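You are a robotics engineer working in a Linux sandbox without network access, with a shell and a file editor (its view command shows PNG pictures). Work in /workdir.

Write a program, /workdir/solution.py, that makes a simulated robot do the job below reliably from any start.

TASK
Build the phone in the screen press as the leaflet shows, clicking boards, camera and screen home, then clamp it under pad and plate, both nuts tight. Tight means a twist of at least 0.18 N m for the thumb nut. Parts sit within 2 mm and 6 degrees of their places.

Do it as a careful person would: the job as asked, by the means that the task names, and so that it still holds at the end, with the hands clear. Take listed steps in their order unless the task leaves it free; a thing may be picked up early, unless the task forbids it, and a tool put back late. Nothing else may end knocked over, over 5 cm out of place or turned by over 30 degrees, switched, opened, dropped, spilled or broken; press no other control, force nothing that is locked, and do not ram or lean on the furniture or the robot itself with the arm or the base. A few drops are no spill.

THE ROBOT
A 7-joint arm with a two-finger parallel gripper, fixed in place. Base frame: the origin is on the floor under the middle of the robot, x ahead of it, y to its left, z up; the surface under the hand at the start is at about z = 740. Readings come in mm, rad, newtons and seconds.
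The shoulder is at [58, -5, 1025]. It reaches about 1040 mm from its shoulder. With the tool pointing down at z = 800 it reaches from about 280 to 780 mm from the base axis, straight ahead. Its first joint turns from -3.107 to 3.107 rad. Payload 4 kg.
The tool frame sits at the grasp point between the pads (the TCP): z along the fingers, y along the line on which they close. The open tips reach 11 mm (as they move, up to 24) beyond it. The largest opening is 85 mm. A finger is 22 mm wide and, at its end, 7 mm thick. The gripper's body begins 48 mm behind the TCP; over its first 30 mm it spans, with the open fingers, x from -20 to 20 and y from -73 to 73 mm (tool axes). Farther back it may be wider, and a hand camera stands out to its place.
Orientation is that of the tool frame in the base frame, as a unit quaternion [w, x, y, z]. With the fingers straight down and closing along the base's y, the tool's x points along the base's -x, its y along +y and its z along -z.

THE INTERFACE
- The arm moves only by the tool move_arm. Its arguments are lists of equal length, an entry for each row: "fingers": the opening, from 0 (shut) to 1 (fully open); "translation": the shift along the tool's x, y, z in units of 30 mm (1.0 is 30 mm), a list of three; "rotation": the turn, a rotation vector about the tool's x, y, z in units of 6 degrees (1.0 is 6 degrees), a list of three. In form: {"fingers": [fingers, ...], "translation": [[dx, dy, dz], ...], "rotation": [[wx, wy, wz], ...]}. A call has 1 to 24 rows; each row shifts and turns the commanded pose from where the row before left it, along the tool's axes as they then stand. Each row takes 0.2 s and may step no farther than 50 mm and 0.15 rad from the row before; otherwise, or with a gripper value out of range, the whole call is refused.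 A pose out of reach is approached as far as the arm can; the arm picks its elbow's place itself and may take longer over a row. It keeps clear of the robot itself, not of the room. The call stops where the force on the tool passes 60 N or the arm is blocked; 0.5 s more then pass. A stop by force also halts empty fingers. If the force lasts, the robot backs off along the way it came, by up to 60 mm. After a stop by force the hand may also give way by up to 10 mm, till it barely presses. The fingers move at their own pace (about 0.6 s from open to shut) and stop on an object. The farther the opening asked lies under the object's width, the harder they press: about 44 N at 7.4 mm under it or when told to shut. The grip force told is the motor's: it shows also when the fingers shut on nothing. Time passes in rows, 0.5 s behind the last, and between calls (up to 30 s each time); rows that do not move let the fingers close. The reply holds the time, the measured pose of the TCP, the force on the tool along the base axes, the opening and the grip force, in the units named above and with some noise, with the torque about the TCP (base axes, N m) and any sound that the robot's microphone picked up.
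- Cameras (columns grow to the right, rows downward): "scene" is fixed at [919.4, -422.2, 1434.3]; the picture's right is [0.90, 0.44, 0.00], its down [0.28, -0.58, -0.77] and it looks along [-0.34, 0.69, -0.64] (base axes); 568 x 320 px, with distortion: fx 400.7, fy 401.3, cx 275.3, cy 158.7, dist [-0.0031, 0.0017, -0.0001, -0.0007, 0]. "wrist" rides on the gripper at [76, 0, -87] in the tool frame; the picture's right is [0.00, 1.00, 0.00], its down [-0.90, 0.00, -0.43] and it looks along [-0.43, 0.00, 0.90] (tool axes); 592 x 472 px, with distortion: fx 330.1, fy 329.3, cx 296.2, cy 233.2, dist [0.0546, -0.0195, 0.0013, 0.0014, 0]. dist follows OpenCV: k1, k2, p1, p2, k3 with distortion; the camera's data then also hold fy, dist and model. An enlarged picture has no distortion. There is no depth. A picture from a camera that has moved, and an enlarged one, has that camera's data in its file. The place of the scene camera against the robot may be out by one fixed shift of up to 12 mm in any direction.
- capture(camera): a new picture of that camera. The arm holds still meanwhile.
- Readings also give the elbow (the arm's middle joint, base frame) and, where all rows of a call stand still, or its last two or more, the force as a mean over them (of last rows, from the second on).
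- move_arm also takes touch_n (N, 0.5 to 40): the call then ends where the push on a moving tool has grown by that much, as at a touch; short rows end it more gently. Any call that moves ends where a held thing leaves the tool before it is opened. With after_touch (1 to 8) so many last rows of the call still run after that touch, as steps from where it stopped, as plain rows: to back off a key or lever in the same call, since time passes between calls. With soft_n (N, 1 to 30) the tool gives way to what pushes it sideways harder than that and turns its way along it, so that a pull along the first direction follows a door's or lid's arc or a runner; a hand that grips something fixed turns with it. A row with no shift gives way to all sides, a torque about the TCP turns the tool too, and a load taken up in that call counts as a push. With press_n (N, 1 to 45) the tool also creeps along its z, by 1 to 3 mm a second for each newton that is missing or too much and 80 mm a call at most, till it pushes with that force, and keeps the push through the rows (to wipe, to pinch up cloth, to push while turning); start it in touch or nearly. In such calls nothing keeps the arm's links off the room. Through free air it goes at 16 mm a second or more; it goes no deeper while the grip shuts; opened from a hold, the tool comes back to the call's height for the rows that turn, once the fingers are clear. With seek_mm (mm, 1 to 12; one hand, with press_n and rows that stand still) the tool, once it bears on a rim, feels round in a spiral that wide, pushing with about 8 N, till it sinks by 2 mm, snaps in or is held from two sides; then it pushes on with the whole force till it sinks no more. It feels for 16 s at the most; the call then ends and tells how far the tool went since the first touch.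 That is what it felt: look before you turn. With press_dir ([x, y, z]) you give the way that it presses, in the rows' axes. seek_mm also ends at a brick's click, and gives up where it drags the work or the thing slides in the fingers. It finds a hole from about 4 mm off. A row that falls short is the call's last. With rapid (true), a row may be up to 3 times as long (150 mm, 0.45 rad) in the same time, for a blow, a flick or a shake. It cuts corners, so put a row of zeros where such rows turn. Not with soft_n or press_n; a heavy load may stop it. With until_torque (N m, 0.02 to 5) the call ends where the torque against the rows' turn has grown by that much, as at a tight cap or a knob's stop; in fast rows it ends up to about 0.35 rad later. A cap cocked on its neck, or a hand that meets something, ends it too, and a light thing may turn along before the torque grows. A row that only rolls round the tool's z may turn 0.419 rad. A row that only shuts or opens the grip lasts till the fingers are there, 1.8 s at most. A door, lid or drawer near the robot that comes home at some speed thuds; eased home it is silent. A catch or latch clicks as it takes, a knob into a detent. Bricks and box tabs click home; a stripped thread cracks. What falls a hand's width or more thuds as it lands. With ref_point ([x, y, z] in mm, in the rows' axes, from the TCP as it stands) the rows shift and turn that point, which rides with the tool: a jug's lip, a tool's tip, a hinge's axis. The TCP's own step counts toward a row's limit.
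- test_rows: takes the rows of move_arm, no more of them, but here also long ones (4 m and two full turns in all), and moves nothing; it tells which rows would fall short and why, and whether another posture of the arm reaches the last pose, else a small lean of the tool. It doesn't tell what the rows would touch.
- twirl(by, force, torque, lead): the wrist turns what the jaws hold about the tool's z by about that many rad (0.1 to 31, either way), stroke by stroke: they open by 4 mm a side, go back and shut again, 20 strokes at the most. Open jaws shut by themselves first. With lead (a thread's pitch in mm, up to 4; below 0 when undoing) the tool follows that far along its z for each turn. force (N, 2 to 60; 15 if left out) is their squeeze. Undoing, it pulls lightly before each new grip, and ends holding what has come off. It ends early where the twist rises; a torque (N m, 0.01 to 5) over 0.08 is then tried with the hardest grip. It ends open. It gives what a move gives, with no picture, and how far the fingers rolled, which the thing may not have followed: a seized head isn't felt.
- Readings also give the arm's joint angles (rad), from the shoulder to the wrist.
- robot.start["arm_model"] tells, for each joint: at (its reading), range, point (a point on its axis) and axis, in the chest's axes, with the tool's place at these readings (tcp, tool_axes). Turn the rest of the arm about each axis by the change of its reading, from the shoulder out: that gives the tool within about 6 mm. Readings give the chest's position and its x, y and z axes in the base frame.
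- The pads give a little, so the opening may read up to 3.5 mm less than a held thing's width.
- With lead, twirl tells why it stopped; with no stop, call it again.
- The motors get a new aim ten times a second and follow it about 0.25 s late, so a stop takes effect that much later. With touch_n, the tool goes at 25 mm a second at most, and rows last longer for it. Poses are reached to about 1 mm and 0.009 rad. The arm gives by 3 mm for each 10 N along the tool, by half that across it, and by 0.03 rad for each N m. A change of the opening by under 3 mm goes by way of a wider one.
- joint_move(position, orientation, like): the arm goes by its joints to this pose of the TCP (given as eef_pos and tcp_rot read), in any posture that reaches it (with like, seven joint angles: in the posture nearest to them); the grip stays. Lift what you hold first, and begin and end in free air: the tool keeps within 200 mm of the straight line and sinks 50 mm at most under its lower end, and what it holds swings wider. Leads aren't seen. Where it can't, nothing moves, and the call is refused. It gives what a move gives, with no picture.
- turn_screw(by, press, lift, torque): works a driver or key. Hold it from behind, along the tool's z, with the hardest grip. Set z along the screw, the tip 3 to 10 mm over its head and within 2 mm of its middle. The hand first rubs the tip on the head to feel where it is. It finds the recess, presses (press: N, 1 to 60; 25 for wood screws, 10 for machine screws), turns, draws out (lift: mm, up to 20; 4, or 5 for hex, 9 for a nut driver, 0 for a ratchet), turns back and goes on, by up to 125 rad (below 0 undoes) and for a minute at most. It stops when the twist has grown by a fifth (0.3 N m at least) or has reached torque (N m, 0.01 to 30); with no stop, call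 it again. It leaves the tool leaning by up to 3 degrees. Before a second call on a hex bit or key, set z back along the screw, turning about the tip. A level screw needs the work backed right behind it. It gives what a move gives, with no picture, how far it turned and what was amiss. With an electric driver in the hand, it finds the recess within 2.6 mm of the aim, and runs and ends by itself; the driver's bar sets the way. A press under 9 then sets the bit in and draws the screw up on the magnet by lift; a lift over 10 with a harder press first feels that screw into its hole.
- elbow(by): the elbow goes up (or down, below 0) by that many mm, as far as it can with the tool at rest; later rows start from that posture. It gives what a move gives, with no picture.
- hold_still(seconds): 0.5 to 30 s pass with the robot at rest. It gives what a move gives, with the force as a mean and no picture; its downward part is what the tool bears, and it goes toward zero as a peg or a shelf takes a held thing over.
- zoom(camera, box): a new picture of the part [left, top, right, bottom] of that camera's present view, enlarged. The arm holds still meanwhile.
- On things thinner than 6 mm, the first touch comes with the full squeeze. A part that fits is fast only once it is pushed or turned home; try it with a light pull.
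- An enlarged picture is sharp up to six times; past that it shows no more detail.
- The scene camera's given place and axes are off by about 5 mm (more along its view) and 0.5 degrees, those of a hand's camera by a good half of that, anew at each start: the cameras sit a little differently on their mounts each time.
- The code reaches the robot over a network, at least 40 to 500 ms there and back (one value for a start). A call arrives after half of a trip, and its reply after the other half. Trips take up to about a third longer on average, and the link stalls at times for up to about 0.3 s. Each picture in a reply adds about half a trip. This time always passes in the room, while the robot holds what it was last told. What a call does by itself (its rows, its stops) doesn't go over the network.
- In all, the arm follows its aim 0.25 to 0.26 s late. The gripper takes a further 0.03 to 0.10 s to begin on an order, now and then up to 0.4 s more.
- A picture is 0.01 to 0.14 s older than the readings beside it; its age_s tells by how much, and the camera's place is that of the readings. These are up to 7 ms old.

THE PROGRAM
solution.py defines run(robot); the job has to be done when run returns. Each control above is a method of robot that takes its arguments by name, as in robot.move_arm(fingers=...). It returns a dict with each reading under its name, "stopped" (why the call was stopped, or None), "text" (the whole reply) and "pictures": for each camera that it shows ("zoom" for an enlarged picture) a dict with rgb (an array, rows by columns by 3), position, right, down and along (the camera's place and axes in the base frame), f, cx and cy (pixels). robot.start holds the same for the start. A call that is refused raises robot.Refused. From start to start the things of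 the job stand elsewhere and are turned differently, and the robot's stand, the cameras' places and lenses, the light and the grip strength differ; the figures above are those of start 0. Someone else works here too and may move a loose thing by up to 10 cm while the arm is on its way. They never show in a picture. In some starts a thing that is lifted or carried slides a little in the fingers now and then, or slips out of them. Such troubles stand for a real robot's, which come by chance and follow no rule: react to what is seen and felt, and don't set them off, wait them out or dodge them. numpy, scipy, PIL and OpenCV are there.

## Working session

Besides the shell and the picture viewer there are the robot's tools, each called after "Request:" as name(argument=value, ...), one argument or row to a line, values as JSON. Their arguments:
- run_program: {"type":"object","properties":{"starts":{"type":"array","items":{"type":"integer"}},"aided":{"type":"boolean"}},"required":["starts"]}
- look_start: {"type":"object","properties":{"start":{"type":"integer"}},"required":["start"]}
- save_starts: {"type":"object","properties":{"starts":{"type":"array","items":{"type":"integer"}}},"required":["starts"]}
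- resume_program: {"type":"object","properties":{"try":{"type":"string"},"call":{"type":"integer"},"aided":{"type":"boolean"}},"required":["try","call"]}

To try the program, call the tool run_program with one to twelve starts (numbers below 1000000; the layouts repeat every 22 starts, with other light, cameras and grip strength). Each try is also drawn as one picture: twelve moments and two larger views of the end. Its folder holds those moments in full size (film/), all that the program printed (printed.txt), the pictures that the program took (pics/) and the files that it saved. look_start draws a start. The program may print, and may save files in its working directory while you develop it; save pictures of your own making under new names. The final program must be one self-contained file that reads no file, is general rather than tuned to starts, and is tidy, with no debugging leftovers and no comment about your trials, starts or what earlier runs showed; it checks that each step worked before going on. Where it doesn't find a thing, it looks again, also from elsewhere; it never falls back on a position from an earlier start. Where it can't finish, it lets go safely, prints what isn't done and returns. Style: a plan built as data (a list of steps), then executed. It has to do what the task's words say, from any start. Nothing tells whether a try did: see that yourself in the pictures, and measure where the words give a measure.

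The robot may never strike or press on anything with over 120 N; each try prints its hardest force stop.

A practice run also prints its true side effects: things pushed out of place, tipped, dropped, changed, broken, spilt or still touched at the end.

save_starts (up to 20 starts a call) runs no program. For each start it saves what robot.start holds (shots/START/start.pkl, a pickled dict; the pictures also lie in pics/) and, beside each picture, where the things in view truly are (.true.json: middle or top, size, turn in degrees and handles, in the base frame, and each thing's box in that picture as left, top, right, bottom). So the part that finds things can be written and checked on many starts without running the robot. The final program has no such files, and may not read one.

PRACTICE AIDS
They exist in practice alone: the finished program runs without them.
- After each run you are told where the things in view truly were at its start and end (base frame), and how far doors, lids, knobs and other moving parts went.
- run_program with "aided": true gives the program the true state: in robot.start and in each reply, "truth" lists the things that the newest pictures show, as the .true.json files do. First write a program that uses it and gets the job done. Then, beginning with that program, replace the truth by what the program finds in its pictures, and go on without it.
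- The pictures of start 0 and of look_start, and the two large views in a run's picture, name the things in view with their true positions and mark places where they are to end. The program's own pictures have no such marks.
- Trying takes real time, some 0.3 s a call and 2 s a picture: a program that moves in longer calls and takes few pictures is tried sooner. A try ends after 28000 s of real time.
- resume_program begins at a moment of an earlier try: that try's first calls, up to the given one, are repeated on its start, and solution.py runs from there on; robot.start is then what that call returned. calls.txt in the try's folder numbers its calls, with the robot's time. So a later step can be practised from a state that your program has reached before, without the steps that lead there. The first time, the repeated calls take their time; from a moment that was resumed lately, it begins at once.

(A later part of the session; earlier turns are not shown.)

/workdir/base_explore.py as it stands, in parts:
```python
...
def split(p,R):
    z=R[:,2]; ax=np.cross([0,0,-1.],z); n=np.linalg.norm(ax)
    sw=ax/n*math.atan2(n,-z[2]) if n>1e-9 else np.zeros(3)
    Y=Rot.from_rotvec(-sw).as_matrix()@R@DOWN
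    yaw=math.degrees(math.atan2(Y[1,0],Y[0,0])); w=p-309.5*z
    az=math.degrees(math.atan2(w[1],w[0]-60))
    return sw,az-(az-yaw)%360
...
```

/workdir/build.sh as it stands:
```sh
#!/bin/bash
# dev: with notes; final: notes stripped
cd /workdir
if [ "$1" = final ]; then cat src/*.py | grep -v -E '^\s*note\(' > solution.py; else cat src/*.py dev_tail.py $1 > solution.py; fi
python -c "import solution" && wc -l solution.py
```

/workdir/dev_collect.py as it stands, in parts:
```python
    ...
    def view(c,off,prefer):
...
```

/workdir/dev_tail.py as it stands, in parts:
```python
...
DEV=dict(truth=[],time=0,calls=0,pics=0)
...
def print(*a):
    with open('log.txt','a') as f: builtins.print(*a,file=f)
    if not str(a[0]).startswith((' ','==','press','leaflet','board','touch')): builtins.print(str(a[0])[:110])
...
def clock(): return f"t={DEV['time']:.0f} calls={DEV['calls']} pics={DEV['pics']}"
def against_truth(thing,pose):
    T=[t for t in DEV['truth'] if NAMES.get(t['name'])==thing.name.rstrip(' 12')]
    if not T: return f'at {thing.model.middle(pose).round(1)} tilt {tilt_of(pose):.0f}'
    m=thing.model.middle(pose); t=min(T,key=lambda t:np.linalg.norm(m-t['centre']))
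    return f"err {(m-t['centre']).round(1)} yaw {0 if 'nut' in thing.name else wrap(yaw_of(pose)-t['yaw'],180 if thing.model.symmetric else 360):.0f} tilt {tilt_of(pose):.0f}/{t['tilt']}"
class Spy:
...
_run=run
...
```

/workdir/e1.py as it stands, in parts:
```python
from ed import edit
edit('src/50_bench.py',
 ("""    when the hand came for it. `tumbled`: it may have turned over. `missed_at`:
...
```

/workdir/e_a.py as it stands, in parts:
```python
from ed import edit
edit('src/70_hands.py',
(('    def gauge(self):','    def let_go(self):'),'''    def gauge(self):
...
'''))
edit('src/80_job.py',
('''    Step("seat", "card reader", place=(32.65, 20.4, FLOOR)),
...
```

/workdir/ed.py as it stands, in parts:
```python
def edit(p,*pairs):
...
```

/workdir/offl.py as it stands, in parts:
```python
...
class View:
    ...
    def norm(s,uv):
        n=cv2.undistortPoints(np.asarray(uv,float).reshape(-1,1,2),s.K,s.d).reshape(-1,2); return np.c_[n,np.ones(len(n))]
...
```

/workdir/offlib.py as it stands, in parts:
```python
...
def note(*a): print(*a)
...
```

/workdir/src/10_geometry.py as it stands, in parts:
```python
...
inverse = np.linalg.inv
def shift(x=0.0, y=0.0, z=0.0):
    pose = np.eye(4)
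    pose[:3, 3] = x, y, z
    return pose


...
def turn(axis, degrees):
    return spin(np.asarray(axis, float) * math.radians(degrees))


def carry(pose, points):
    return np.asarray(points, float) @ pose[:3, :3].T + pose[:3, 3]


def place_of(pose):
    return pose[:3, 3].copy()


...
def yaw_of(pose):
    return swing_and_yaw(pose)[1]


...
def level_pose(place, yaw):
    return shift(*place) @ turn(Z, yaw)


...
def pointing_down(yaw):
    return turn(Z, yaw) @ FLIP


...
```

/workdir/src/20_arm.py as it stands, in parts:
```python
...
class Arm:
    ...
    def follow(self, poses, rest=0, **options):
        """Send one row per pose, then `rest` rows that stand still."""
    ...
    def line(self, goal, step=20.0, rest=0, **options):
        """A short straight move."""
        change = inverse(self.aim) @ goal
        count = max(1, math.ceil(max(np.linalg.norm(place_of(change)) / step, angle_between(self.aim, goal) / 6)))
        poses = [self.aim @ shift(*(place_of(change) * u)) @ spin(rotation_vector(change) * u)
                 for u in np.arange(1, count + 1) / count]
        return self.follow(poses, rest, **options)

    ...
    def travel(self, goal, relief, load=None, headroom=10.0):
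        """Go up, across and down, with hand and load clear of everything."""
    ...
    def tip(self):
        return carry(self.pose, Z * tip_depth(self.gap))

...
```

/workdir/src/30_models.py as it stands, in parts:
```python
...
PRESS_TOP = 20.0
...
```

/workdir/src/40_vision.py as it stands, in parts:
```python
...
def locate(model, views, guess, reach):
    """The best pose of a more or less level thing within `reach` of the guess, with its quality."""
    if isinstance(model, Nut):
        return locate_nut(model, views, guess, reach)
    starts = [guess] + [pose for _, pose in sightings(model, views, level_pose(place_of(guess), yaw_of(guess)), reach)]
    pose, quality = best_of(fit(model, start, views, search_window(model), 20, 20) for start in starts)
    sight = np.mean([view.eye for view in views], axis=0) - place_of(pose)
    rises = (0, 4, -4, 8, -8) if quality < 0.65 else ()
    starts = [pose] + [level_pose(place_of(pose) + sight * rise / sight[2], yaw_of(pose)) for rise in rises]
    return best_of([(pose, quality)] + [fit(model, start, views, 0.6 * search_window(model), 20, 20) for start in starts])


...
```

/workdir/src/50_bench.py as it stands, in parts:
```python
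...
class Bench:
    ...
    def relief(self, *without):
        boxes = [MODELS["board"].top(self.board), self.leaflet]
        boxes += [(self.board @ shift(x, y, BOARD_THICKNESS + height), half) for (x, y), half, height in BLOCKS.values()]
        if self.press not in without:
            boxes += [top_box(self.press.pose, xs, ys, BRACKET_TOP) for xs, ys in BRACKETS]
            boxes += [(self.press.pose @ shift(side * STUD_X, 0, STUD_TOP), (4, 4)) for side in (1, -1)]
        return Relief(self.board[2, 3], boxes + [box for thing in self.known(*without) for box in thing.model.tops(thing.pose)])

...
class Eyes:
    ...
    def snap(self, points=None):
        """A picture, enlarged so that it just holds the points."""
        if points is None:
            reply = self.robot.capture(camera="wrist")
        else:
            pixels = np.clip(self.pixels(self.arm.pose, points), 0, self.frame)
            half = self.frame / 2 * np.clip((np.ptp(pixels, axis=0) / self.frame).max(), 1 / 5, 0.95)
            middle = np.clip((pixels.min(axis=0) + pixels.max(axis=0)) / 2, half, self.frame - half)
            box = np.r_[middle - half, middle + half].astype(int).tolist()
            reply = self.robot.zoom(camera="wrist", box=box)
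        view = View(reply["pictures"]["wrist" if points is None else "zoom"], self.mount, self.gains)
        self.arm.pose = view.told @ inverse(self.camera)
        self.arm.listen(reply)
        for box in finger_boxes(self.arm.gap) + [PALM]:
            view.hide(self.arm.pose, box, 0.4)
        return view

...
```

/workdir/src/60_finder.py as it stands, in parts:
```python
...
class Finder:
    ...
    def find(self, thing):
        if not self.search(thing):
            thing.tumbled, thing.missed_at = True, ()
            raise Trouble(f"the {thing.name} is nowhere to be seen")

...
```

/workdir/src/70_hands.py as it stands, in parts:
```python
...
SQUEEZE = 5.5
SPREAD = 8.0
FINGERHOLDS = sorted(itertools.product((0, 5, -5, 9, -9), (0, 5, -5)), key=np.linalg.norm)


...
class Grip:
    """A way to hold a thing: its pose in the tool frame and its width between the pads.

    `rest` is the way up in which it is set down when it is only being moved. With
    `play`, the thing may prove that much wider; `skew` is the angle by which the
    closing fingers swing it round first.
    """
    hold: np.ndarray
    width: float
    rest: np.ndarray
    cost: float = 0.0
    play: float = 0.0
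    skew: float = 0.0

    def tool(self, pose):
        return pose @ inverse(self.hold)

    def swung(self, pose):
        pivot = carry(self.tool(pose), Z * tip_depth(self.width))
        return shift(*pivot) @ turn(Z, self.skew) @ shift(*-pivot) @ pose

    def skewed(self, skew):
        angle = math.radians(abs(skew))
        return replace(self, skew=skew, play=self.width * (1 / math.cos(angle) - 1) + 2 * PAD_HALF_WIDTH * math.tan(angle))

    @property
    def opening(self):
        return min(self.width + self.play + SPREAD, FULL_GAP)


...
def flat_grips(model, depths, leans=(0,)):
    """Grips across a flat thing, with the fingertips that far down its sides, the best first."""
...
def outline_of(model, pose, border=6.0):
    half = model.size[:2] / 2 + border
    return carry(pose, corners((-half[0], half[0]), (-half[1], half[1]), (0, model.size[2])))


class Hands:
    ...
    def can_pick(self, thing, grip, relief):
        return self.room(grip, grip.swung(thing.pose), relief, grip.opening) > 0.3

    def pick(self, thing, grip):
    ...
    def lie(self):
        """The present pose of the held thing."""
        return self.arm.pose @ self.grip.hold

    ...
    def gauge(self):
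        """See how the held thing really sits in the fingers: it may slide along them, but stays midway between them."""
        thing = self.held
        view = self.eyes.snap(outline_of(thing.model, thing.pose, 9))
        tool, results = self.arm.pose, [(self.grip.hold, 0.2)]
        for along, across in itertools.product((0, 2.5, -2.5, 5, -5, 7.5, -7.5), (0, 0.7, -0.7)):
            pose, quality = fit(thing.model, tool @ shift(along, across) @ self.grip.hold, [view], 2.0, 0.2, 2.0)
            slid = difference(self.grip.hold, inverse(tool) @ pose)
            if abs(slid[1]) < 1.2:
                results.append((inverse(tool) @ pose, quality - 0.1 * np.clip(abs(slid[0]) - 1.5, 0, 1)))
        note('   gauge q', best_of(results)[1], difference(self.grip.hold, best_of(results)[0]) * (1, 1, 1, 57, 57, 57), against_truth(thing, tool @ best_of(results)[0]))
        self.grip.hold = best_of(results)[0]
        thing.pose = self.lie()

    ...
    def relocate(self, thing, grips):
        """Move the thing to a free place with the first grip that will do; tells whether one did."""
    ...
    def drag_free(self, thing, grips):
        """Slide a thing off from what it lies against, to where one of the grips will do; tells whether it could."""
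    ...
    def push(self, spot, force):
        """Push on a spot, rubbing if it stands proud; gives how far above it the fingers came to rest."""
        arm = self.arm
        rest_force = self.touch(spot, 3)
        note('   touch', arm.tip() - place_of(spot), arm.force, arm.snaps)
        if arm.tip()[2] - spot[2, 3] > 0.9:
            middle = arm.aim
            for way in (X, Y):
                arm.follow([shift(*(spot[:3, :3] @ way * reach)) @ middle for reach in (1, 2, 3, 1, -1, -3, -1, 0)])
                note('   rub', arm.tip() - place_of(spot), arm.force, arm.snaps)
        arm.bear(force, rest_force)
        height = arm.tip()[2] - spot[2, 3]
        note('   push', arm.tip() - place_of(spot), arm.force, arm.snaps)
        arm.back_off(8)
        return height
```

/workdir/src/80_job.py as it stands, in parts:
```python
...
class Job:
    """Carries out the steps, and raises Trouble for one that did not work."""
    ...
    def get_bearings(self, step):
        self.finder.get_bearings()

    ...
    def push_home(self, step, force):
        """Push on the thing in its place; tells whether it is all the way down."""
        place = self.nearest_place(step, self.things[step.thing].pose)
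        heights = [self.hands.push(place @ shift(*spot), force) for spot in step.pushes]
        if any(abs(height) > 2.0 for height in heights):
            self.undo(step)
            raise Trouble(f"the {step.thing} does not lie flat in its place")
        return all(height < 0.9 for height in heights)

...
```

```bash
cd /workdir; cat > x_cam.py <<'E'


import pickle
def run(robot):
    robot=Spy(robot)
    job=Job(robot); job.get_bearings(None); arm,hands,eyes=job.arm,job.hands,job.eyes
    thing=job.things['charging board']; job.finder.find(thing)
    grip=next(g for g in flat_grips(thing.model,(3.1,)) if hands.can_pick(thing,g,job.bench.relief(thing)))
    hands.pick(thing,grip); R=np.random.default_rng(1); log=[]
    for x,y,yaw in [(0,0,0),(40,10,0),(-50,0,0),(40,-10,90),(-50,10,-90),(0,0,0),(150,-120,0),(-150,-120,0)]:
        target=job.bench.press.pose@shift(x,y,PRESS_TOP+45)@pointing_down(-90+yaw)
        arm.travel(target,job.bench.relief(thing),headroom=4)
        for k in range(6):
            if k: arm.line(shift(*R.normal(0,0.5,2),-2*k)@target,rest=k%2*2)
            a=arm.pose; v=eyes.snap(outline_of(thing.model,hands.lie(),9))
            T=[t for t in DEV['truth'] if t['name']=='charging board']
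            arm.follow([arm.aim]); log.append((a,v.told,arm.pose,T[0]['centre'] if T else None,arm.aim,arm.joints))
    pickle.dump((log,eyes.camera),open('cam.pkl','wb'))
E
./build.sh x_cam.py
```

```text
2492 solution.py
```

Request:
run_program(
  starts=[111,116],
  aided=true,
)

```text
start 111: the program ran to its end; ended at 264 s after 255 calls; force stops 0; side effects: ph charging is still touched; picture: runs/031_start111/film.png
truly, at the start (base frame, mm): phone housing middle [248.0, 372.0, 749.0], turned -119.0 degrees; card reader middle [651.0, 7.0, 756.0], turned -45.0 degrees; loudspeaker middle [636.0, 99.0, 756.0], turned -45.0 degrees; vibration motor middle [672.0, 64.0, 756.0], turned -45.0 degrees; phone battery middle [386.0, 383.0, 758.0], turned 82.0 degrees; foam pad middle [841.0, 84.0, 749.0], turned -72.0 degrees; pressure plate middle [484.0, 180.0, 757.0], turned -45.0 degrees; main board middle [366.0, 505.0, 748.0], turned 7.0 degrees; charging board middle [580.0, 78.0, 756.0], turned -45.0 degrees; selfie camera middle [615.0, 42.0, 756.0], turned -45.0 degrees; new screen middle [404.0, 390.0, 753.0], turned -45.0 degrees; thumb nut middle [523.0, 14.0, 748.0], turned 129.0 degrees; thumb nut middle [466.0, 76.0, 748.0], turned 127.0 degrees; blue job board middle [548.0, 244.0, 746.0], turned -45.0 degrees; screen press middle [576.0, 272.0, 773.0], turned -45.0 degrees
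truly, at the end (base frame, mm): phone housing middle [248.0, 372.0, 749.0], turned -119.0 degrees; card reader middle [651.0, 7.0, 756.0], turned -45.0 degrees; loudspeaker middle [636.0, 99.0, 756.0], turned -45.0 degrees; vibration motor middle [672.0, 64.0, 756.0], turned -45.0 degrees; phone battery middle [386.0, 383.0, 758.0], turned 82.0 degrees; foam pad middle [841.0, 84.0, 749.0], turned -72.0 degrees; pressure plate middle [484.0, 180.0, 757.0], turned -45.0 degrees; main board middle [366.0, 505.0, 748.0], turned 7.0 degrees; charging board middle [385.0, 294.0, 778.0], turned -135.0 degrees; selfie camera middle [615.0, 42.0, 756.0], turned -45.0 degrees; new screen middle [404.0, 390.0, 753.0], turned -45.0 degrees; thumb nut middle [523.0, 14.0, 748.0], turned 129.0 degrees; thumb nut middle [466.0, 76.0, 748.0], turned 127.0 degrees; blue job board middle [548.0, 244.0, 746.0], turned -45.0 degrees; screen press middle [576.0, 272.0, 773.0], turned -45.0 degrees; screen leaflet middle [795.0, 438.0, 873.0], turned -59.0 degrees

start 116: the program ran to its end; ended at 280 s after 256 calls; force stops 0; side effects: none; picture: runs/031_start116/film.png
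truly, at the start (base frame, mm): phone housing middle [502.0, 559.0, 749.0], turned -45.0 degrees; card reader middle [686.0, 113.0, 756.0], turned -45.0 degrees; loudspeaker middle [672.0, 205.0, 756.0], turned -45.0 degrees; vibration motor middle [707.0, 170.0, 756.0], turned -45.0 degrees; phone battery middle [356.0, 349.0, 746.0], turned 109.0 degrees; foam pad middle [854.0, 256.0, 750.0], turned -137.0 degrees; pressure plate middle [520.0, 286.0, 757.0], turned -45.0 degrees; main board middle [490.0, 612.0, 754.0], turned -74.0 degrees; charging board middle [615.0, 184.0, 756.0], turned -45.0 degrees; selfie camera middle [651.0, 148.0, 756.0], turned -45.0 degrees; new screen middle [440.0, 496.0, 753.0], turned -45.0 degrees; thumb nut middle [709.0, 17.0, 752.0], turned -166.0 degrees; thumb nut middle [672.0, 455.0, 754.0], turned 1.0 degrees
truly, at the end (base frame, mm): phone housing middle [502.0, 559.0, 749.0], turned -45.0 degrees; card reader middle [686.0, 113.0, 756.0], turned -45.0 degrees; loudspeaker middle [672.0, 205.0, 756.0], turned -45.0 degrees; vibration motor middle [707.0, 170.0, 756.0], turned -45.0 degrees; phone battery middle [356.0, 349.0, 746.0], turned 109.0 degrees; foam pad middle [854.0, 256.0, 750.0], turned -137.0 degrees; pressure plate middle [520.0, 286.0, 757.0], turned -45.0 degrees; main board middle [490.0, 612.0, 754.0], turned -74.0 degrees; charging board middle [635.0, 192.0, 752.0], turned -119.0 degrees; selfie camera middle [651.0, 148.0, 756.0], turned -45.0 degrees; new screen middle [440.0, 496.0, 753.0], turned -45.0 degrees; thumb nut middle [709.0, 17.0, 752.0], turned -166.0 degrees; thumb nut middle [672.0, 455.0, 754.0], turned 1.0 degrees; blue job board middle [583.0, 350.0, 746.0], turned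 -45.0 degrees; screen press middle [612.0, 378.0, 773.0], turned -45.0 degrees; screen leaflet middle [776.0, 551.0, 873.0], turned -45.0 degrees
```

```bash
cd /workdir; cat > t_cam.py <<'E'
from offlib import *
for s in (111,116):
    log,cam=pickle.load(open(f'runs/031_start{s}/cam.pkl','rb'))
    print(s,place_of(cam))
    L=[l for l in log if l[3] is not None]
    for i,(a,told,b,c,aim,j) in enumerate(L):
        if s==111 or i<14: print(i,'part in reading',carry(inverse(b),c),'in cam',carry(cam@inverse(told),c),'cam in reading',place_of(inverse(b)@told),'settled',place_of(b)-place_of(a),'read-aim',place_of(b)-place_of(aim))
E
./py t_cam.py
```

```text
111 [ 76.8    0.07 -86.7 ]
0 part in reading [ 0.59  0.48 22.  ] in cam [ 1.3   0.88 22.11] cam in reading [ 76.27  -0.19 -86.68] settled [-0.1  0.2 -0.2] read-aim [-0.31  0.21  0.55]
1 part in reading [-0.26 -0.08 21.8 ] in cam [ 0.63  0.44 21.94] cam in reading [ 76.13  -0.33 -86.68] settled [0.1 0.1 0. ] read-aim [-0.58  0.01  0.67]
2 part in reading [-0.19 -0.15 22.7 ] in cam [ 0.78  0.46 22.34] cam in reading [ 76.06  -0.4  -86.18] settled [0.  0.  0.1] read-aim [-0.57  0.97  0.57]
3 part in reading [-0.33 -0.15 22.6 ] in cam [ 0.61  0.5  22.52] cam in reading [ 76.06  -0.4  -86.48] settled [0.1 0.  0.2] read-aim [-0.76  1.2   0.47]
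4 part in reading [-0.33 -0.29 22.5 ] in cam [ 0.51  0.46 22.35] cam in reading [ 76.2   -0.54 -86.38] settled [0.1 0.  0.3] read-aim [0.06 1.03 0.37]
5 part in reading [-0.12 -0.37 22.4 ] in cam [ 0.89  0.29 22.42] cam in reading [ 75.99  -0.47 -86.58] settled [0.1 0.  0.1] read-aim [-0.49  0.97  0.27]
6 part in reading [ 0.24  0.7  22.6 ] in cam [ 1.03  0.98 22.62] cam in reading [ 76.2   -0.12 -86.58] settled [0.1 0.  0.3] read-aim [-0.44 -0.12 -0.28]
7 part in reading [ 0.24 -0.58 23.  ] in cam [ 1.06  0.04 22.84] cam in reading [ 76.2   -0.4  -86.38] settled [0.  0.  0.1] read-aim [ 0.22 -0.35 -0.13]
8 part in reading [-0.05  0.27 21.9 ] in cam [ 0.49  0.98 21.94] cam in reading [ 76.49  -0.54 -86.58] settled [0.1 0.  0. ] read-aim [ 0.2   0.81 -0.23]
9 part in reading [-0.19  0.27 22.  ] in cam [ 0.85  0.95 22.04] cam in reading [ 75.99  -0.47 -86.58] settled [0.  0.  0.2] read-aim [ 0.18  0.53 -0.13]
10 part in reading [-0.4   0.63 23.2 ] in cam [ 0.78  0.76 22.54] cam in reading [ 75.85   0.1  -85.88] settled [0.  0.1 0.5] read-aim [-0.19  0.37  0.07]
11 part in reading [ 0.02  0.34 22.  ] in cam [ 0.69  0.94 21.83] cam in reading [ 76.34  -0.4  -86.38] settled [0.  0.  0.1] read-aim [ 0.13  0.86 -0.13]
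12 part in reading [-0.75 -0.15 22.5 ] in cam [ 0.43  0.51 22.24] cam in reading [ 75.85  -0.47 -86.28] settled [0.1 0.  0.2] read-aim [ 0.28  0.26 -0.38]
13 part in reading [-0.61 -0.01 22.5 ] in cam [ 0.44  0.68 22.15] cam in reading [ 75.99  -0.47 -86.18] settled [0.1 0.  0.1] read-aim [0.15 0.51 0.37]
14 part in reading [-0.61 -0.15 22.3 ] in cam [ 0.43  0.7  22.35] cam in reading [ 75.99  -0.61 -86.58] settled [0.1 0.  0.3] read-aim [-0.39 -0.24  0.17]
15 part in reading [ 0.24  0.27 22.4 ] in cam [ 0.93  0.78 22.3 ] cam in reading [ 76.27  -0.33 -86.48] settled [0.1 0.  0.1] read-aim [-0.29 -0.09  0.27]
16 part in reading [ 0.17  0.34 22.3 ] in cam [ 0.89  1.17 22.12] cam in reading [ 76.27  -0.61 -86.38] settled [ 0.  -0.1  0.3] read-aim [-0.56  0.28  0.17]
17 part in reading [ 0.02  0.62 22.1 ] in cam [ 0.92  1.39 21.79] cam in reading [ 76.06  -0.54 -86.28] settled [0.1 0.  0.1] read-aim [ 0.15  0.26 -0.03]
18 part in reading [ 0.39  0.06 22.4 ] in cam [ 0.44  0.48 22.36] cam in reading [ 76.71  -0.5  -86.68] settled [0. 0. 0.] read-aim [-0.51  0.19  0.19]
19 part in reading [-0.19  0.02 22.7 ] in cam [-0.08  0.45 22.54] cam in reading [ 76.71  -0.27 -86.53] settled [0.  0.1 0.2] read-aim [-0.18  0.23  0.57]
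20 part in reading [ 0.51 -0.41 22.7 ] in cam [ 0.61  0.35 22.33] cam in reading [ 76.71  -0.55 -86.33] settled [0.3 0.1 0.4] read-aim [-0.14  0.45  0.57]
21 part in reading [ 0.59 -0.34 22.1 ] in cam [ 0.41  0.16 22.04] cam in reading [ 76.99  -0.27 -86.63] settled [0.1 0.1 0.2] read-aim [ 0.35  0.04 -0.03]
22 part in reading [ 0.04  0.13 22.6 ] in cam [ 0.21  0.16 22.95] cam in reading [ 76.57  -0.07 -87.08] settled [-0.1  0.  -0.3] read-aim [0.23 0.3  0.47]
23 part in reading [-0.11 -0.3  22.5 ] in cam [-0.06  0.17 22.05] cam in reading [ 76.71  -0.5  -86.28] settled [0.  0.  0.1] read-aim [0.09 0.82 1.37]
24 part in reading [ 0.06  0.46 22.1 ] in cam [ 1.16  0.24 22.12] cam in reading [ 76.12   0.31 -86.42] settled [0.1 0.  0.1] read-aim [-0.12  0.21  0.01]
25 part in reading [-0.09  0.41 22.4 ] in cam [ 0.96  0.29 22.23] cam in reading [ 75.9    0.1  -86.42] settled [0. 0. 0.] read-aim [-0.5   0.44  0.27]
26 part in reading [ 0.61 -0.16 22.1 ] in cam [ 1.71 -0.17 22.11] cam in reading [ 75.83   0.03 -86.62] settled [ 0.1 -0.1  0.1] read-aim [-0.98  0.67 -0.03]
27 part in reading [ 0.68  0.2  22.2 ] in cam [ 1.94  0.01 22.22] cam in reading [ 75.68   0.17 -86.62] settled [0.1 0.  0.1] read-aim [0.23 0.45 0.07]
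28 part in reading [ 0.61 -0.01 22.2 ] in cam [ 1.79 -0.13 22.21] cam in reading [ 75.76   0.1  -86.62] settled [ 0.1 -0.1  0.1] read-aim [-0.94  0.55  0.07]
29 part in reading [ 0.75 -0.02 22.  ] in cam [ 1.86 -0.04 22.31] cam in reading [ 75.83   0.03 -86.92] settled [0.  0.1 0. ] read-aim [-0.31 -0.05 -0.13]
30 part in reading [ 0.33 -0.27 22.4 ] in cam [ 0.89  0.37 22.52] cam in reading [ 76.25  -0.29 -86.82] settled [-0.2  0.  -0.3] read-aim [0.08 0.64 0.1 ]
31 part in reading [ 0.1  -0.16 22.2 ] in cam [ 0.88  0.4  22.07] cam in reading [ 76.18  -0.33 -86.46] settled [0.1 0.  0.1] read-aim [0.13 0.53 0.07]
32 part in reading [-0.25 -0.65 22.8 ] in cam [ 0.89  0.36 22.27] cam in reading [ 75.82  -0.83 -86.06] settled [0.1 0.1 0.4] read-aim [-0.47  0.27 -0.33]
33 part in reading [ 0.31  0.05 22.5 ] in cam [ 1.1   0.72 22.47] cam in reading [ 76.18  -0.48 -86.56] settled [0.1 0.1 0.2] read-aim [-0.45 -0.35 -0.63]
34 part in reading [ 0.38  0.13 22.4 ] in cam [ 1.    0.83 22.56] cam in reading [ 76.32  -0.47 -86.76] settled [ 0.  -0.1  0.1] read-aim [-0.56  0.13  0.27]
35 part in reading [ 0.52  0.13 22.5 ] in cam [ 1.26  0.52 22.54] cam in reading [ 76.18  -0.19 -86.66] settled [0. 0. 0.] read-aim [-0.58  0.18  0.37]
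36 part in reading [-0.61  0.12 24.2 ] in cam [ 0.26  0.57 24.08] cam in reading [ 76.1   -0.26 -86.46] settled [0.  0.1 0.1] read-aim [-0.45  0.54 -0.62]
37 part in reading [-0.12  0.76 24.3 ] in cam [ 0.58  1.26 24.16] cam in reading [ 76.25  -0.26 -86.46] settled [0.1 0.  0.1] read-aim [-0.47 -0.3   0.17]
38 part in reading [-0.26  0.33 24.  ] in cam [ 0.74  0.96 23.77] cam in reading [ 75.96  -0.41 -86.36] settled [0.  0.  0.3] read-aim [ 0.45  0.19 -0.13]
39 part in reading [-0.33  0.26 23.7 ] in cam [ 0.54  0.8  23.43] cam in reading [ 76.03  -0.33 -86.36] settled [0.1 0.  0. ] read-aim [-0.05 -0.13 -0.43]
40 part in reading [ 0.24 -0.44 23.5 ] in cam [ 1.01  0.22 23.36] cam in reading [ 76.18  -0.48 -86.46] settled [0.1 0.  0. ] read-aim [0.04 0.35 0.37]
41 part in reading [-0.4   0.19 23.5 ] in cam [ 0.59  1.11 23.37] cam in reading [ 75.96  -0.69 -86.46] settled [0.  0.1 0.1] read-aim [-0.02  0.51  0.37]
42 part in reading [-0.05  0.18 24.1 ] in cam [ 0.65  0.55 23.94] cam in reading [ 76.05  -0.04 -86.58] settled [ 0.  -0.2 -0.2] read-aim [ 0.15 -0.53 -0.08]
43 part in reading [ 0.02  0.11 24.  ] in cam [ 0.96  0.66 23.67] cam in reading [ 75.84  -0.25 -86.38] settled [0.1 0.1 0.1] read-aim [-0.4   0.38 -0.13]
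44 part in reading [-0.19 -0.11 23.9 ] in cam [ 0.93  0.57 23.19] cam in reading [ 75.7   -0.39 -85.98] settled [0.2 0.2 0.4] read-aim [-0.08 -0.15  0.77]
45 part in reading [-0.34 -0.11 23.3 ] in cam [ 0.54  0.21 23.47] cam in reading [ 75.91  -0.04 -86.88] settled [0.  0.  0.1] read-aim [-0.51 -0.12  0.17]
46 part in reading [-0.27 -0.18 23.3 ] in cam [ 0.51  0.29 23.3 ] cam in reading [ 76.05  -0.18 -86.68] settled [0.  0.2 0.2] read-aim [-0.21 -0.03  0.17]
47 part in reading [ 0.01  0.67 23.3 ] in cam [ 0.74  1.11 23.26] cam in reading [ 76.05  -0.18 -86.68] settled [0.  0.  0.1] read-aim [-0.13  0.85  0.17]
116 [ 75.7   0.2 -86.5]
0 part in reading [ 0.61 -0.41 22.  ] in cam [-0.17 -0.54 22.3 ] cam in reading [ 76.46   0.46 -86.82] settled [0. 0. 0.] read-aim [-0.13 -0.54 -0.65]
1 part in reading [ 0.79  0.17 21.9 ] in cam [-0.37 -0.04 22.01] cam in reading [ 76.65   0.47 -86.76] settled [0. 0. 0.] read-aim [ 0.14 -0.88 -0.03]
2 part in reading [ 0.51  0.17 22.8 ] in cam [-0.29 -0.12 22.62] cam in reading [ 76.3    0.54 -86.46] settled [0.  0.  0.2] read-aim [ 0.35 -0.61 -0.13]
3 part in reading [ 0.26 -0.06 22.8 ] in cam [-0.45 -0.16 22.81] cam in reading [ 76.39   0.39 -86.52] settled [0. 0. 0.] read-aim [-0.64 -0.49 -0.13]
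4 part in reading [-0.04 -0.72 22.7 ] in cam [-0.82 -0.48 22.54] cam in reading [ 76.6   -0.19 -86.26] settled [0.3 0.  0.4] read-aim [-1.21  0.14 -0.23]
5 part in reading [ 0.44  0.1  22.4 ] in cam [-0.44  0.13 22.41] cam in reading [ 76.37   0.19 -86.66] settled [0.  0.1 0.1] read-aim [-0.57 -0.41 -0.53]
6 part in reading [ 0.5  -0.54 22.1 ] in cam [-0.55 -0.71 22.23] cam in reading [ 76.76   0.36 -86.63] settled [-0.2  0.1 -0.2] read-aim [-0.22 -0.41  0.06]
7 part in reading [ 0.57 -0.32 22.  ] in cam [-0.39 -0.29 21.95] cam in reading [ 76.69   0.15 -86.43] settled [0.1 0.  0.2] read-aim [-0.44  0.2   0.07]
8 part in reading [ 0.15 -0.75 22.8 ] in cam [-0.48 -0.84 22.93] cam in reading [ 76.34   0.22 -86.63] settled [0.  0.1 0.3] read-aim [-0.46 -0.45 -1.13]
9 part in reading [ 0.29 -0.46 22.7 ] in cam [-0.67 -0.6  22.65] cam in reading [ 76.69   0.29 -86.43] settled [0.  0.  0.1] read-aim [-0.88 -0.73 -0.23]
10 part in reading [ 0.86  0.1  22.5 ] in cam [-0.17  0.17 22.55] cam in reading [ 76.76   0.08 -86.53] settled [0.  0.  0.2] read-aim [-0.95 -0.29 -0.43]
11 part in reading [ 0.71 -0.04 22.8 ] in cam [-0.35  0.05 22.52] cam in reading [ 76.76   0.08 -86.23] settled [0.1 0.  0.2] read-aim [-0.33 -0.3  -0.13]
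12 part in reading [-0.11  0.06 22.5 ] in cam [-1.06  0.11 22.53] cam in reading [ 76.66   0.36 -86.52] settled [ 0.   0.  -0.1] read-aim [-0.45 -0.87 -1.03]
13 part in reading [-0.11  0.06 22.5 ] in cam [-0.96  0.19 22.64] cam in reading [ 76.59   0.29 -86.62] settled [0.1 0.1 0.2] read-aim [-0.65 -0.11 -0.43]
```

```bash
cd /workdir
cat > e_b.py <<'E'
from ed import edit
edit('src/50_bench.py',('''        self.arm.pose = view.told @ inverse(self.camera)
''',''))
edit('src/70_hands.py',('abs(slid[1]) < 1.2:','abs(slid[1]) < 1.3:'))
E
./py e_b.py; grep -n "1.3,)" src/70_hands.py; grep -n "def can_pick" -A3 src/70_hands.py; grep -n -B3 -A25 "flip" runs/028_start3/log.txt | head -5; sed -n '/== seat (camera)/,$p' runs/028_start3/log.txt | grep -v "level q\|review" | cut -c1-140 | head -75
```

```text
318:                or self.drag_free(thing, flat_grips(model, depths[1:2])) or self.relocate(thing, flat_grips(model, (1.3,)))
134:    def can_pick(self, thing, grip, relief):
135-        return self.room(grip, grip.swung(thing.pose), relief, grip.opening) > 0.3
136-
137-    def pick(self, thing, grip):
== seat (camera) t=469 calls=292 pics=95
  look camera q 0.91 err [ 0.9 -0.5 -0.1] yaw -0 tilt 1/0 
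  pick camera q 0.96 moved [-0.39  0.65  0.  ] skew 0.0 slant 0.0 cost 1.87
   closed 16.5 18.6 [ 0.6   0.   -0.12] [-0.11  0.15  0.03]
   gauge q 0.73 [-1.21 -0.34  0.21 -0.1   0.03  2.24] err [ 0.4 -1.3 -0.6] yaw -2 tilt 0/3
   base housing q 0.66 [-0.17 -0.11  0.01] lack 1.4
   down [0.21 0.   1.29] slack 2.0 [ 0.3 -0.1  1.2]
   touch [-1.27  0.19  0.15] [-0.59  0.21  3.91] 1
   push [-1.17  0.18  0.15] [-0.59  0.4   9.01] 1
   touch [ 0.29 -0.44  0.05] [ 0.17 -0.28  4.21] 1
   push [ 0.35 -0.42  0.05] [-0.28  1.28 17.89] 1
   touch [-1.01 -1.04  0.25] [1.28 0.74 3.51] 1
   push [-1.03 -1.07  0.05] [-0.06 -0.36 29.2 ] 1
seat (camera): the camera does not click, so it may be the wrong way round
== seat (camera) t=563 calls=359 pics=102
  look camera q 0.87 err [ 0.8 -1.2 -0. ] yaw -1 tilt 2/0 
  look camera q 0.9 err [ 0.8 -1.3  0. ] yaw -1 tilt 2/0 
  aside camera to [-146.   84.    6.] yaw -90.0 tilt 0.0
  pick camera q 0.68 moved [ 0.09 -0.06 -0.  ] skew 0.0 slant 0.0 cost 1.87
   closed 11.3 0.4 [0.05 0.   1.09] [-0.22  0.28  1.35]
seat (camera): the camera is not in the fingers
  look camera q 0.89 err [ 0.8 -0.8 -0.1] yaw -1 tilt 2/0 
== seat (camera) t=594 calls=384 pics=111
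  look camera q 0.89 err [ 0.9 -0.8  0.3] yaw -1 tilt 1/0 
  look camera q 0.86 err [ 1.  -0.7  0.4] yaw -1 tilt 2/0 
  aside camera to [-146.   84.    6.] yaw -90.0 tilt 0.0
  pick camera q 0.77 moved [-0.22 -0.11 -0.  ] skew 0.0 slant 0.0 cost 1.87
   closed 10.6 0.1 [-0.24 -0.    1.19] [0.36 0.31 1.66]
seat (camera): the camera is not in the fingers
  look camera q 0.86 err [ 0.8 -0.9 -0.4] yaw -0 tilt 2/0 
== seat (camera) t=627 calls=410 pics=120
  look camera q 0.89 err [ 0.9 -0.8  0.2] yaw -0 tilt 2/0 
  look camera q 0.89 err [ 0.7 -0.9 -0.1] yaw -0 tilt 2/0 
  drag camera [18.4  18.37  0.  ] (0, 5) 0
  look camera q 0.3 err [11.3 -1.1 -7.3] yaw 64 tilt 32/0 
  look camera q 0.32 err [ 5.3 -2.5 -9.5] yaw -4 tilt 42/0 
  comb camera [(0.55, array([628., 250., 770.])), (0.19, array([758., 295., 772.])), (0.19, array([632., 250., 772.])), (0.17, array([760., 
  look camera q 0.89 err [ 0.4 -0.5  0.4] yaw 0 tilt 1/0 
  look camera q 0.82 err [ 0.3 -0.3  0.4] yaw -0 tilt 1/0 
  look camera q 0.88 err [ 0.2 -0.5  0.2] yaw -0 tilt 2/0 
  aside camera to [-146.   84.    6.] yaw 90.0 tilt 0.0
  pick camera q 0.83 moved [0.09 0.07 0.  ] skew 0.0 slant 13.75 cost 3.5
   closed 16.4 16.0 [-0.44  0.    0.06] [-0.12 -0.05 -0.2 ]
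  look camera q 0.92 err [ 0.7 -0.8 -0.5] yaw -1 tilt 1/0 
  look camera q 0.92 err [ 0.6 -0.8 -0.4] yaw -1 tilt 1/0 
  pick camera q 0.61 moved [ 0.29  0.65 -0.  ] skew 0.0 slant 0.0 cost 1.87
   closed 16.4 19.6 [ 0.11 -0.    0.29] [-0.1   0.   -0.03]
   gauge q 0.66 [ 0.01 -0.33 -0.11  0.15  0.3   0.46] err [-0.1 -1.1  0.1] yaw -1 tilt 0/1
   base housing q 0.71 [1.09 0.07 0.07] lack 1.4
   down [-0.35 -0.11  1.05] slack 2.0 [ 0.7 -0.8  1.6]
    ! 499 heard: snap | stopped in row 1: the force on the tool changed by as much as was asked; the commanded pose now lies on the row's li
   touch [-1.56  0.81  0.45] [-0.07 -0.44  3.87] 2
   push [-1.61  0.83  0.35] [0.28 0.37 7.92] 2
   check camera q 0.82 [0.05 0.08]
== seat (card reader) t=783 calls=510 pics=146
  look card reader q 0.8 err [ 0.1 -0.7 -0. ] yaw -0 tilt 2/0 
  pick card reader q 0.8 moved [-0.17 -0.03 -0.  ] skew 0.0 slant 0.0 cost 0.0
   closed 16.9 18.3 [-0.49 -0.    0.19] [ 0.11  0.13 -0.05]
   gauge q 0.47 [-3.77 -0.35  0.2   0.09  0.02  0.54] err [-1.9 -3.4 -1.3] yaw -1 tilt 0/1
   base housing q 0.88 [-0.17  0.09 -0.02] lack 3.1
   down [-0.14 -0.09  3.01] slack 3.7 [0.  1.7 1.2]
   touch [0.63 1.25 0.35] [ 0.57 -0.02  3.05] 2
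   push [0.52 1.09 0.25] [1.16 0.65 7.58] 2
   check card reader q 0.66 [ 0.29 -0.33]
The phone is built and clamped.
t=835 calls=547 pics=153
```

```bash
cd /workdir; cat > t_push.py <<'E'
import re,glob,sys,numpy as np,os,collections
D=collections.defaultdict(list)
for run in sys.argv[1:]:
    for d in sorted(glob.glob(f'runs/{run}_start*')):
        f=d+'/log.txt' if os.path.exists(d+'/log.txt') else d+'/printed.txt'
        last=None
        for l in open(f):
            m=re.match(r'\s+push \[(.*?)\]',l)
            if m: last=float(m.group(1).split()[2])
            m=re.match(r'\s+check (.*) q (\S+) \[(.*?)\]',l)
            if m and last is not None: D[m.group(1)].append((last,float(m.group(2)),np.linalg.norm(np.array(m.group(3).split(),float)),d[5:])); last=None
for n,v in D.items():
    a=np.array([x[:3] for x in v]); print(n,len(v),'height',np.percentile(a[:,0],(0,10,50,90,100)).round(2),'q',np.percentile(a[:,1],(0,10,50)).round(2),'miss',np.percentile(a[:,2],(50,90,100)).round(2),[(x[0],x[1],x[3]) for x in v if x[0]>0.6])
E
python t_push.py 022 024 025 026; sed -n '/speaker does not go home/,/== seat (battery)/p' runs/026_start119/log.txt | grep -v "review\|level q" | cut -c1-150 | tail -32
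```

```text
housing 31 height [-0.4  -0.3  -0.15 -0.04  0.05] q [0.65 0.72 0.81] miss [0.49 0.67 0.86] []
main board 30 height [-0.09  0.1   0.22  0.35  0.4 ] q [0.6  0.62 0.67] miss [0.17 0.35 0.58] []
card reader 31 height [-0.06  0.06  0.25  0.46  0.86] q [0.28 0.53 0.7 ] miss [0.43 0.74 2.9 ] [(0.75, 0.46, '025_start88'), (0.86, 0.28, '026_start112')]
camera 29 height [-0.16  0.05  0.24  0.41  0.46] q [0.62 0.69 0.78] miss [0.15 0.21 0.28] []
charging board 28 height [-0.25 -0.05  0.12  0.25  0.3 ] q [0.61 0.68 0.74] miss [0.1  0.2  0.55] []
motor 27 height [-0.17 -0.12  0.06  0.27  0.36] q [0.66 0.7  0.8 ] miss [0.31 0.55 0.8 ] []
speaker 30 height [-0.25 -0.15  0.05  0.35  0.81] q [0.23 0.46 0.79] miss [0.55 1.08 1.79] [(0.7, 0.45, '025_start89'), (0.71, 0.33, '026_start119'), (0.81, 0.46, '026_start119')]
battery 27 height [-0.2  -0.12  0.05  0.2   0.29] q [0.52 0.6  0.7 ] miss [0.45 0.72 0.77] []
screen 27 height [-0.36 -0.29 -0.1   0.04  0.16] q [0.44 0.45 0.56] miss [0.45 1.05 1.28] []
== seat (speaker) t=937 calls=700 pics=144
  look speaker q 0.68 err [-3.4 -1.1 -6.2] yaw -0 tilt 8/9 
  look speaker q 0.69 err [-3.1 -1.1 -5.9] yaw -0 tilt 8/9 
seat (speaker): there is no way to get at the speaker
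== seat (speaker) t=984 calls=713 pics=150
  look speaker q 0.69 err [-3.  -1.  -5.8] yaw -0 tilt 8/9 
  look speaker q 0.69 err [-3.  -1.3 -5.9] yaw -0 tilt 8/9 
seat (speaker): there is no way to get at the speaker
== seat (speaker) t=1031 calls=726 pics=156
  look speaker q 0.67 err [-2.9 -1.1 -5.8] yaw -0 tilt 7/9 
  look speaker q 0.69 err [-3.1 -1.2 -5.9] yaw -0 tilt 8/9 
seat (speaker): there is no way to get at the speaker
== seat (speaker) t=1078 calls=739 pics=162
  look speaker q 0.69 err [-0.1  0.3  3. ] yaw 0 tilt 9/9 
  look speaker q 0.6 err [-1.5  0.6 -6.3] yaw -1 tilt 7/9 
seat (speaker): there is no way to get at the speaker
== seat (speaker) t=1119 calls=752 pics=168
  look speaker q 0.62 err [-3.   1.3 -0.8] yaw 0 tilt 11/9 
   touch [1.07 0.91 1.61] [0.47 0.47 2.86] 3
   rub [-0.15  0.74  1.61] [-1.8 -0.1  5. ] 3
   rub [-1.45 -0.16  1.51] [-0.1 -0.4  3.8] 3
   push [-1.43 -0.19  1.31] [-1.67 -0.13  8.37] 3
   touch [-1.17  0.99  1.21] [-1.25  0.16  4.09] 3
   rub [-1.15  1.15  1.21] [-0.9  0.   6.5] 3
   rub [-1.07  0.99  1.21] [-1.9 -0.9  7. ] 3
   push [-0.93  0.93  0.91] [-2.2  -1.2  18.69] 3
   touch [-0.87  0.99  1.41] [ 0.6  -0.03  3.64] 3
   rub [-0.63  0.71  1.41] [-0.4 -0.4  3.9] 3
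   rub [-0.52  0.47  1.41] [-1.7 -1.3  6.7] 3
   push [-0.36  0.51  0.81] [-1.83 -0.36 29.72] 3
   check speaker q 0.46 [ 0.47 -0.92]
== seat (battery) t=1177 calls=798 pics=172
```

```bash
cd /workdir; cat > e_c.py <<'E'
from ed import edit
edit('src/70_hands.py',
('''    closing fingers swing it round first.
''','''    closing fingers swing it round first, and `graze` how far the fingertips may
    bear on what is beside it.
'''),
('''    skew: float = 0.0

''','''    skew: float = 0.0
    graze: float = 0.0

'''),
('relief, grip.opening) > 0.3\n\n    def pick','relief, grip.opening) > 0.3 - grip.graze\n\n    def pick'),
('''                or self.drag_free(thing, flat_grips(model, depths[1:2])) or self.relocate(thing, flat_grips(model, (1.3,)))
''','''                or self.drag_free(thing, flat_grips(model, depths[1:2]))
                or self.relocate(thing, [replace(grip, graze=0.9) for grip in flat_grips(model, (2.1,))])
'''),
('if arm.tip()[2] - spot[2, 3] > 0.9:','if arm.tip()[2] - spot[2, 3] > FLUSH:'),
('SPREAD = 8.0\n','SPREAD = 8.0\nFLUSH = 0.62\n'),
)
edit('src/80_job.py',('return all(height < 0.9 for height in heights)','return all(height < FLUSH for height in heights)'))
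edit('src/40_vision.py',
('''    rises = (0, 4, -4, 8, -8) if quality < 0.65 else ()
    starts = [pose] + [level_pose(place_of(pose) + sight * rise / sight[2], yaw_of(pose)) for rise in rises]
''','''    starts = [shift(*(sight * rise / sight[2])) @ pose for rise in (0, 3.3, -3.3, 6.6, -6.6)]
    starts += [level_pose(place_of(start), yaw_of(start)) for start in starts if quality < 0.65]
'''))
E
./py e_c.py; cat > x_off.py <<'E'

# ---- experiment: put parts down a few mm off at the first try
_fetch=Job.fetch
def fetch(self,step):
    place,lack=_fetch(self,step)
    if step.on=='housing' and step.thing not in DEV.setdefault('offed',set()) and DEV['dice'].random()<0.5:
        DEV['offed'].add(step.thing); a=DEV['dice'].choice([0,90,180,270])+DEV['dice'].normal(0,15); r=DEV['dice'].uniform(1.5,3.2)
        print('off on purpose',step.thing,round(a),round(r,1)); place=place@turn(Z,a)@shift(r)@turn(Z,-a)
    return place,lack
Job.fetch=fetch
_check=Job.check_assembly
def check_assembly(self,latest):
    try: _check(self,latest)
    finally: note('   truth',latest.thing,against_truth(self.things[latest.thing],self.things[latest.thing].pose))
Job.check_assembly=check_assembly
def run(robot):
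    DEV['dice']=np.random.default_rng(int(robot.start['pictures']['wrist']['rgb'].sum()))
    _run(Spy(robot)); print(clock())
E
./build.sh x_off.py; ./py harness.py 0 25 | tail -5
```

```text
2495 solution.py
Counter({0: 10, 1: 8, 2: 4, 3: 3})
```

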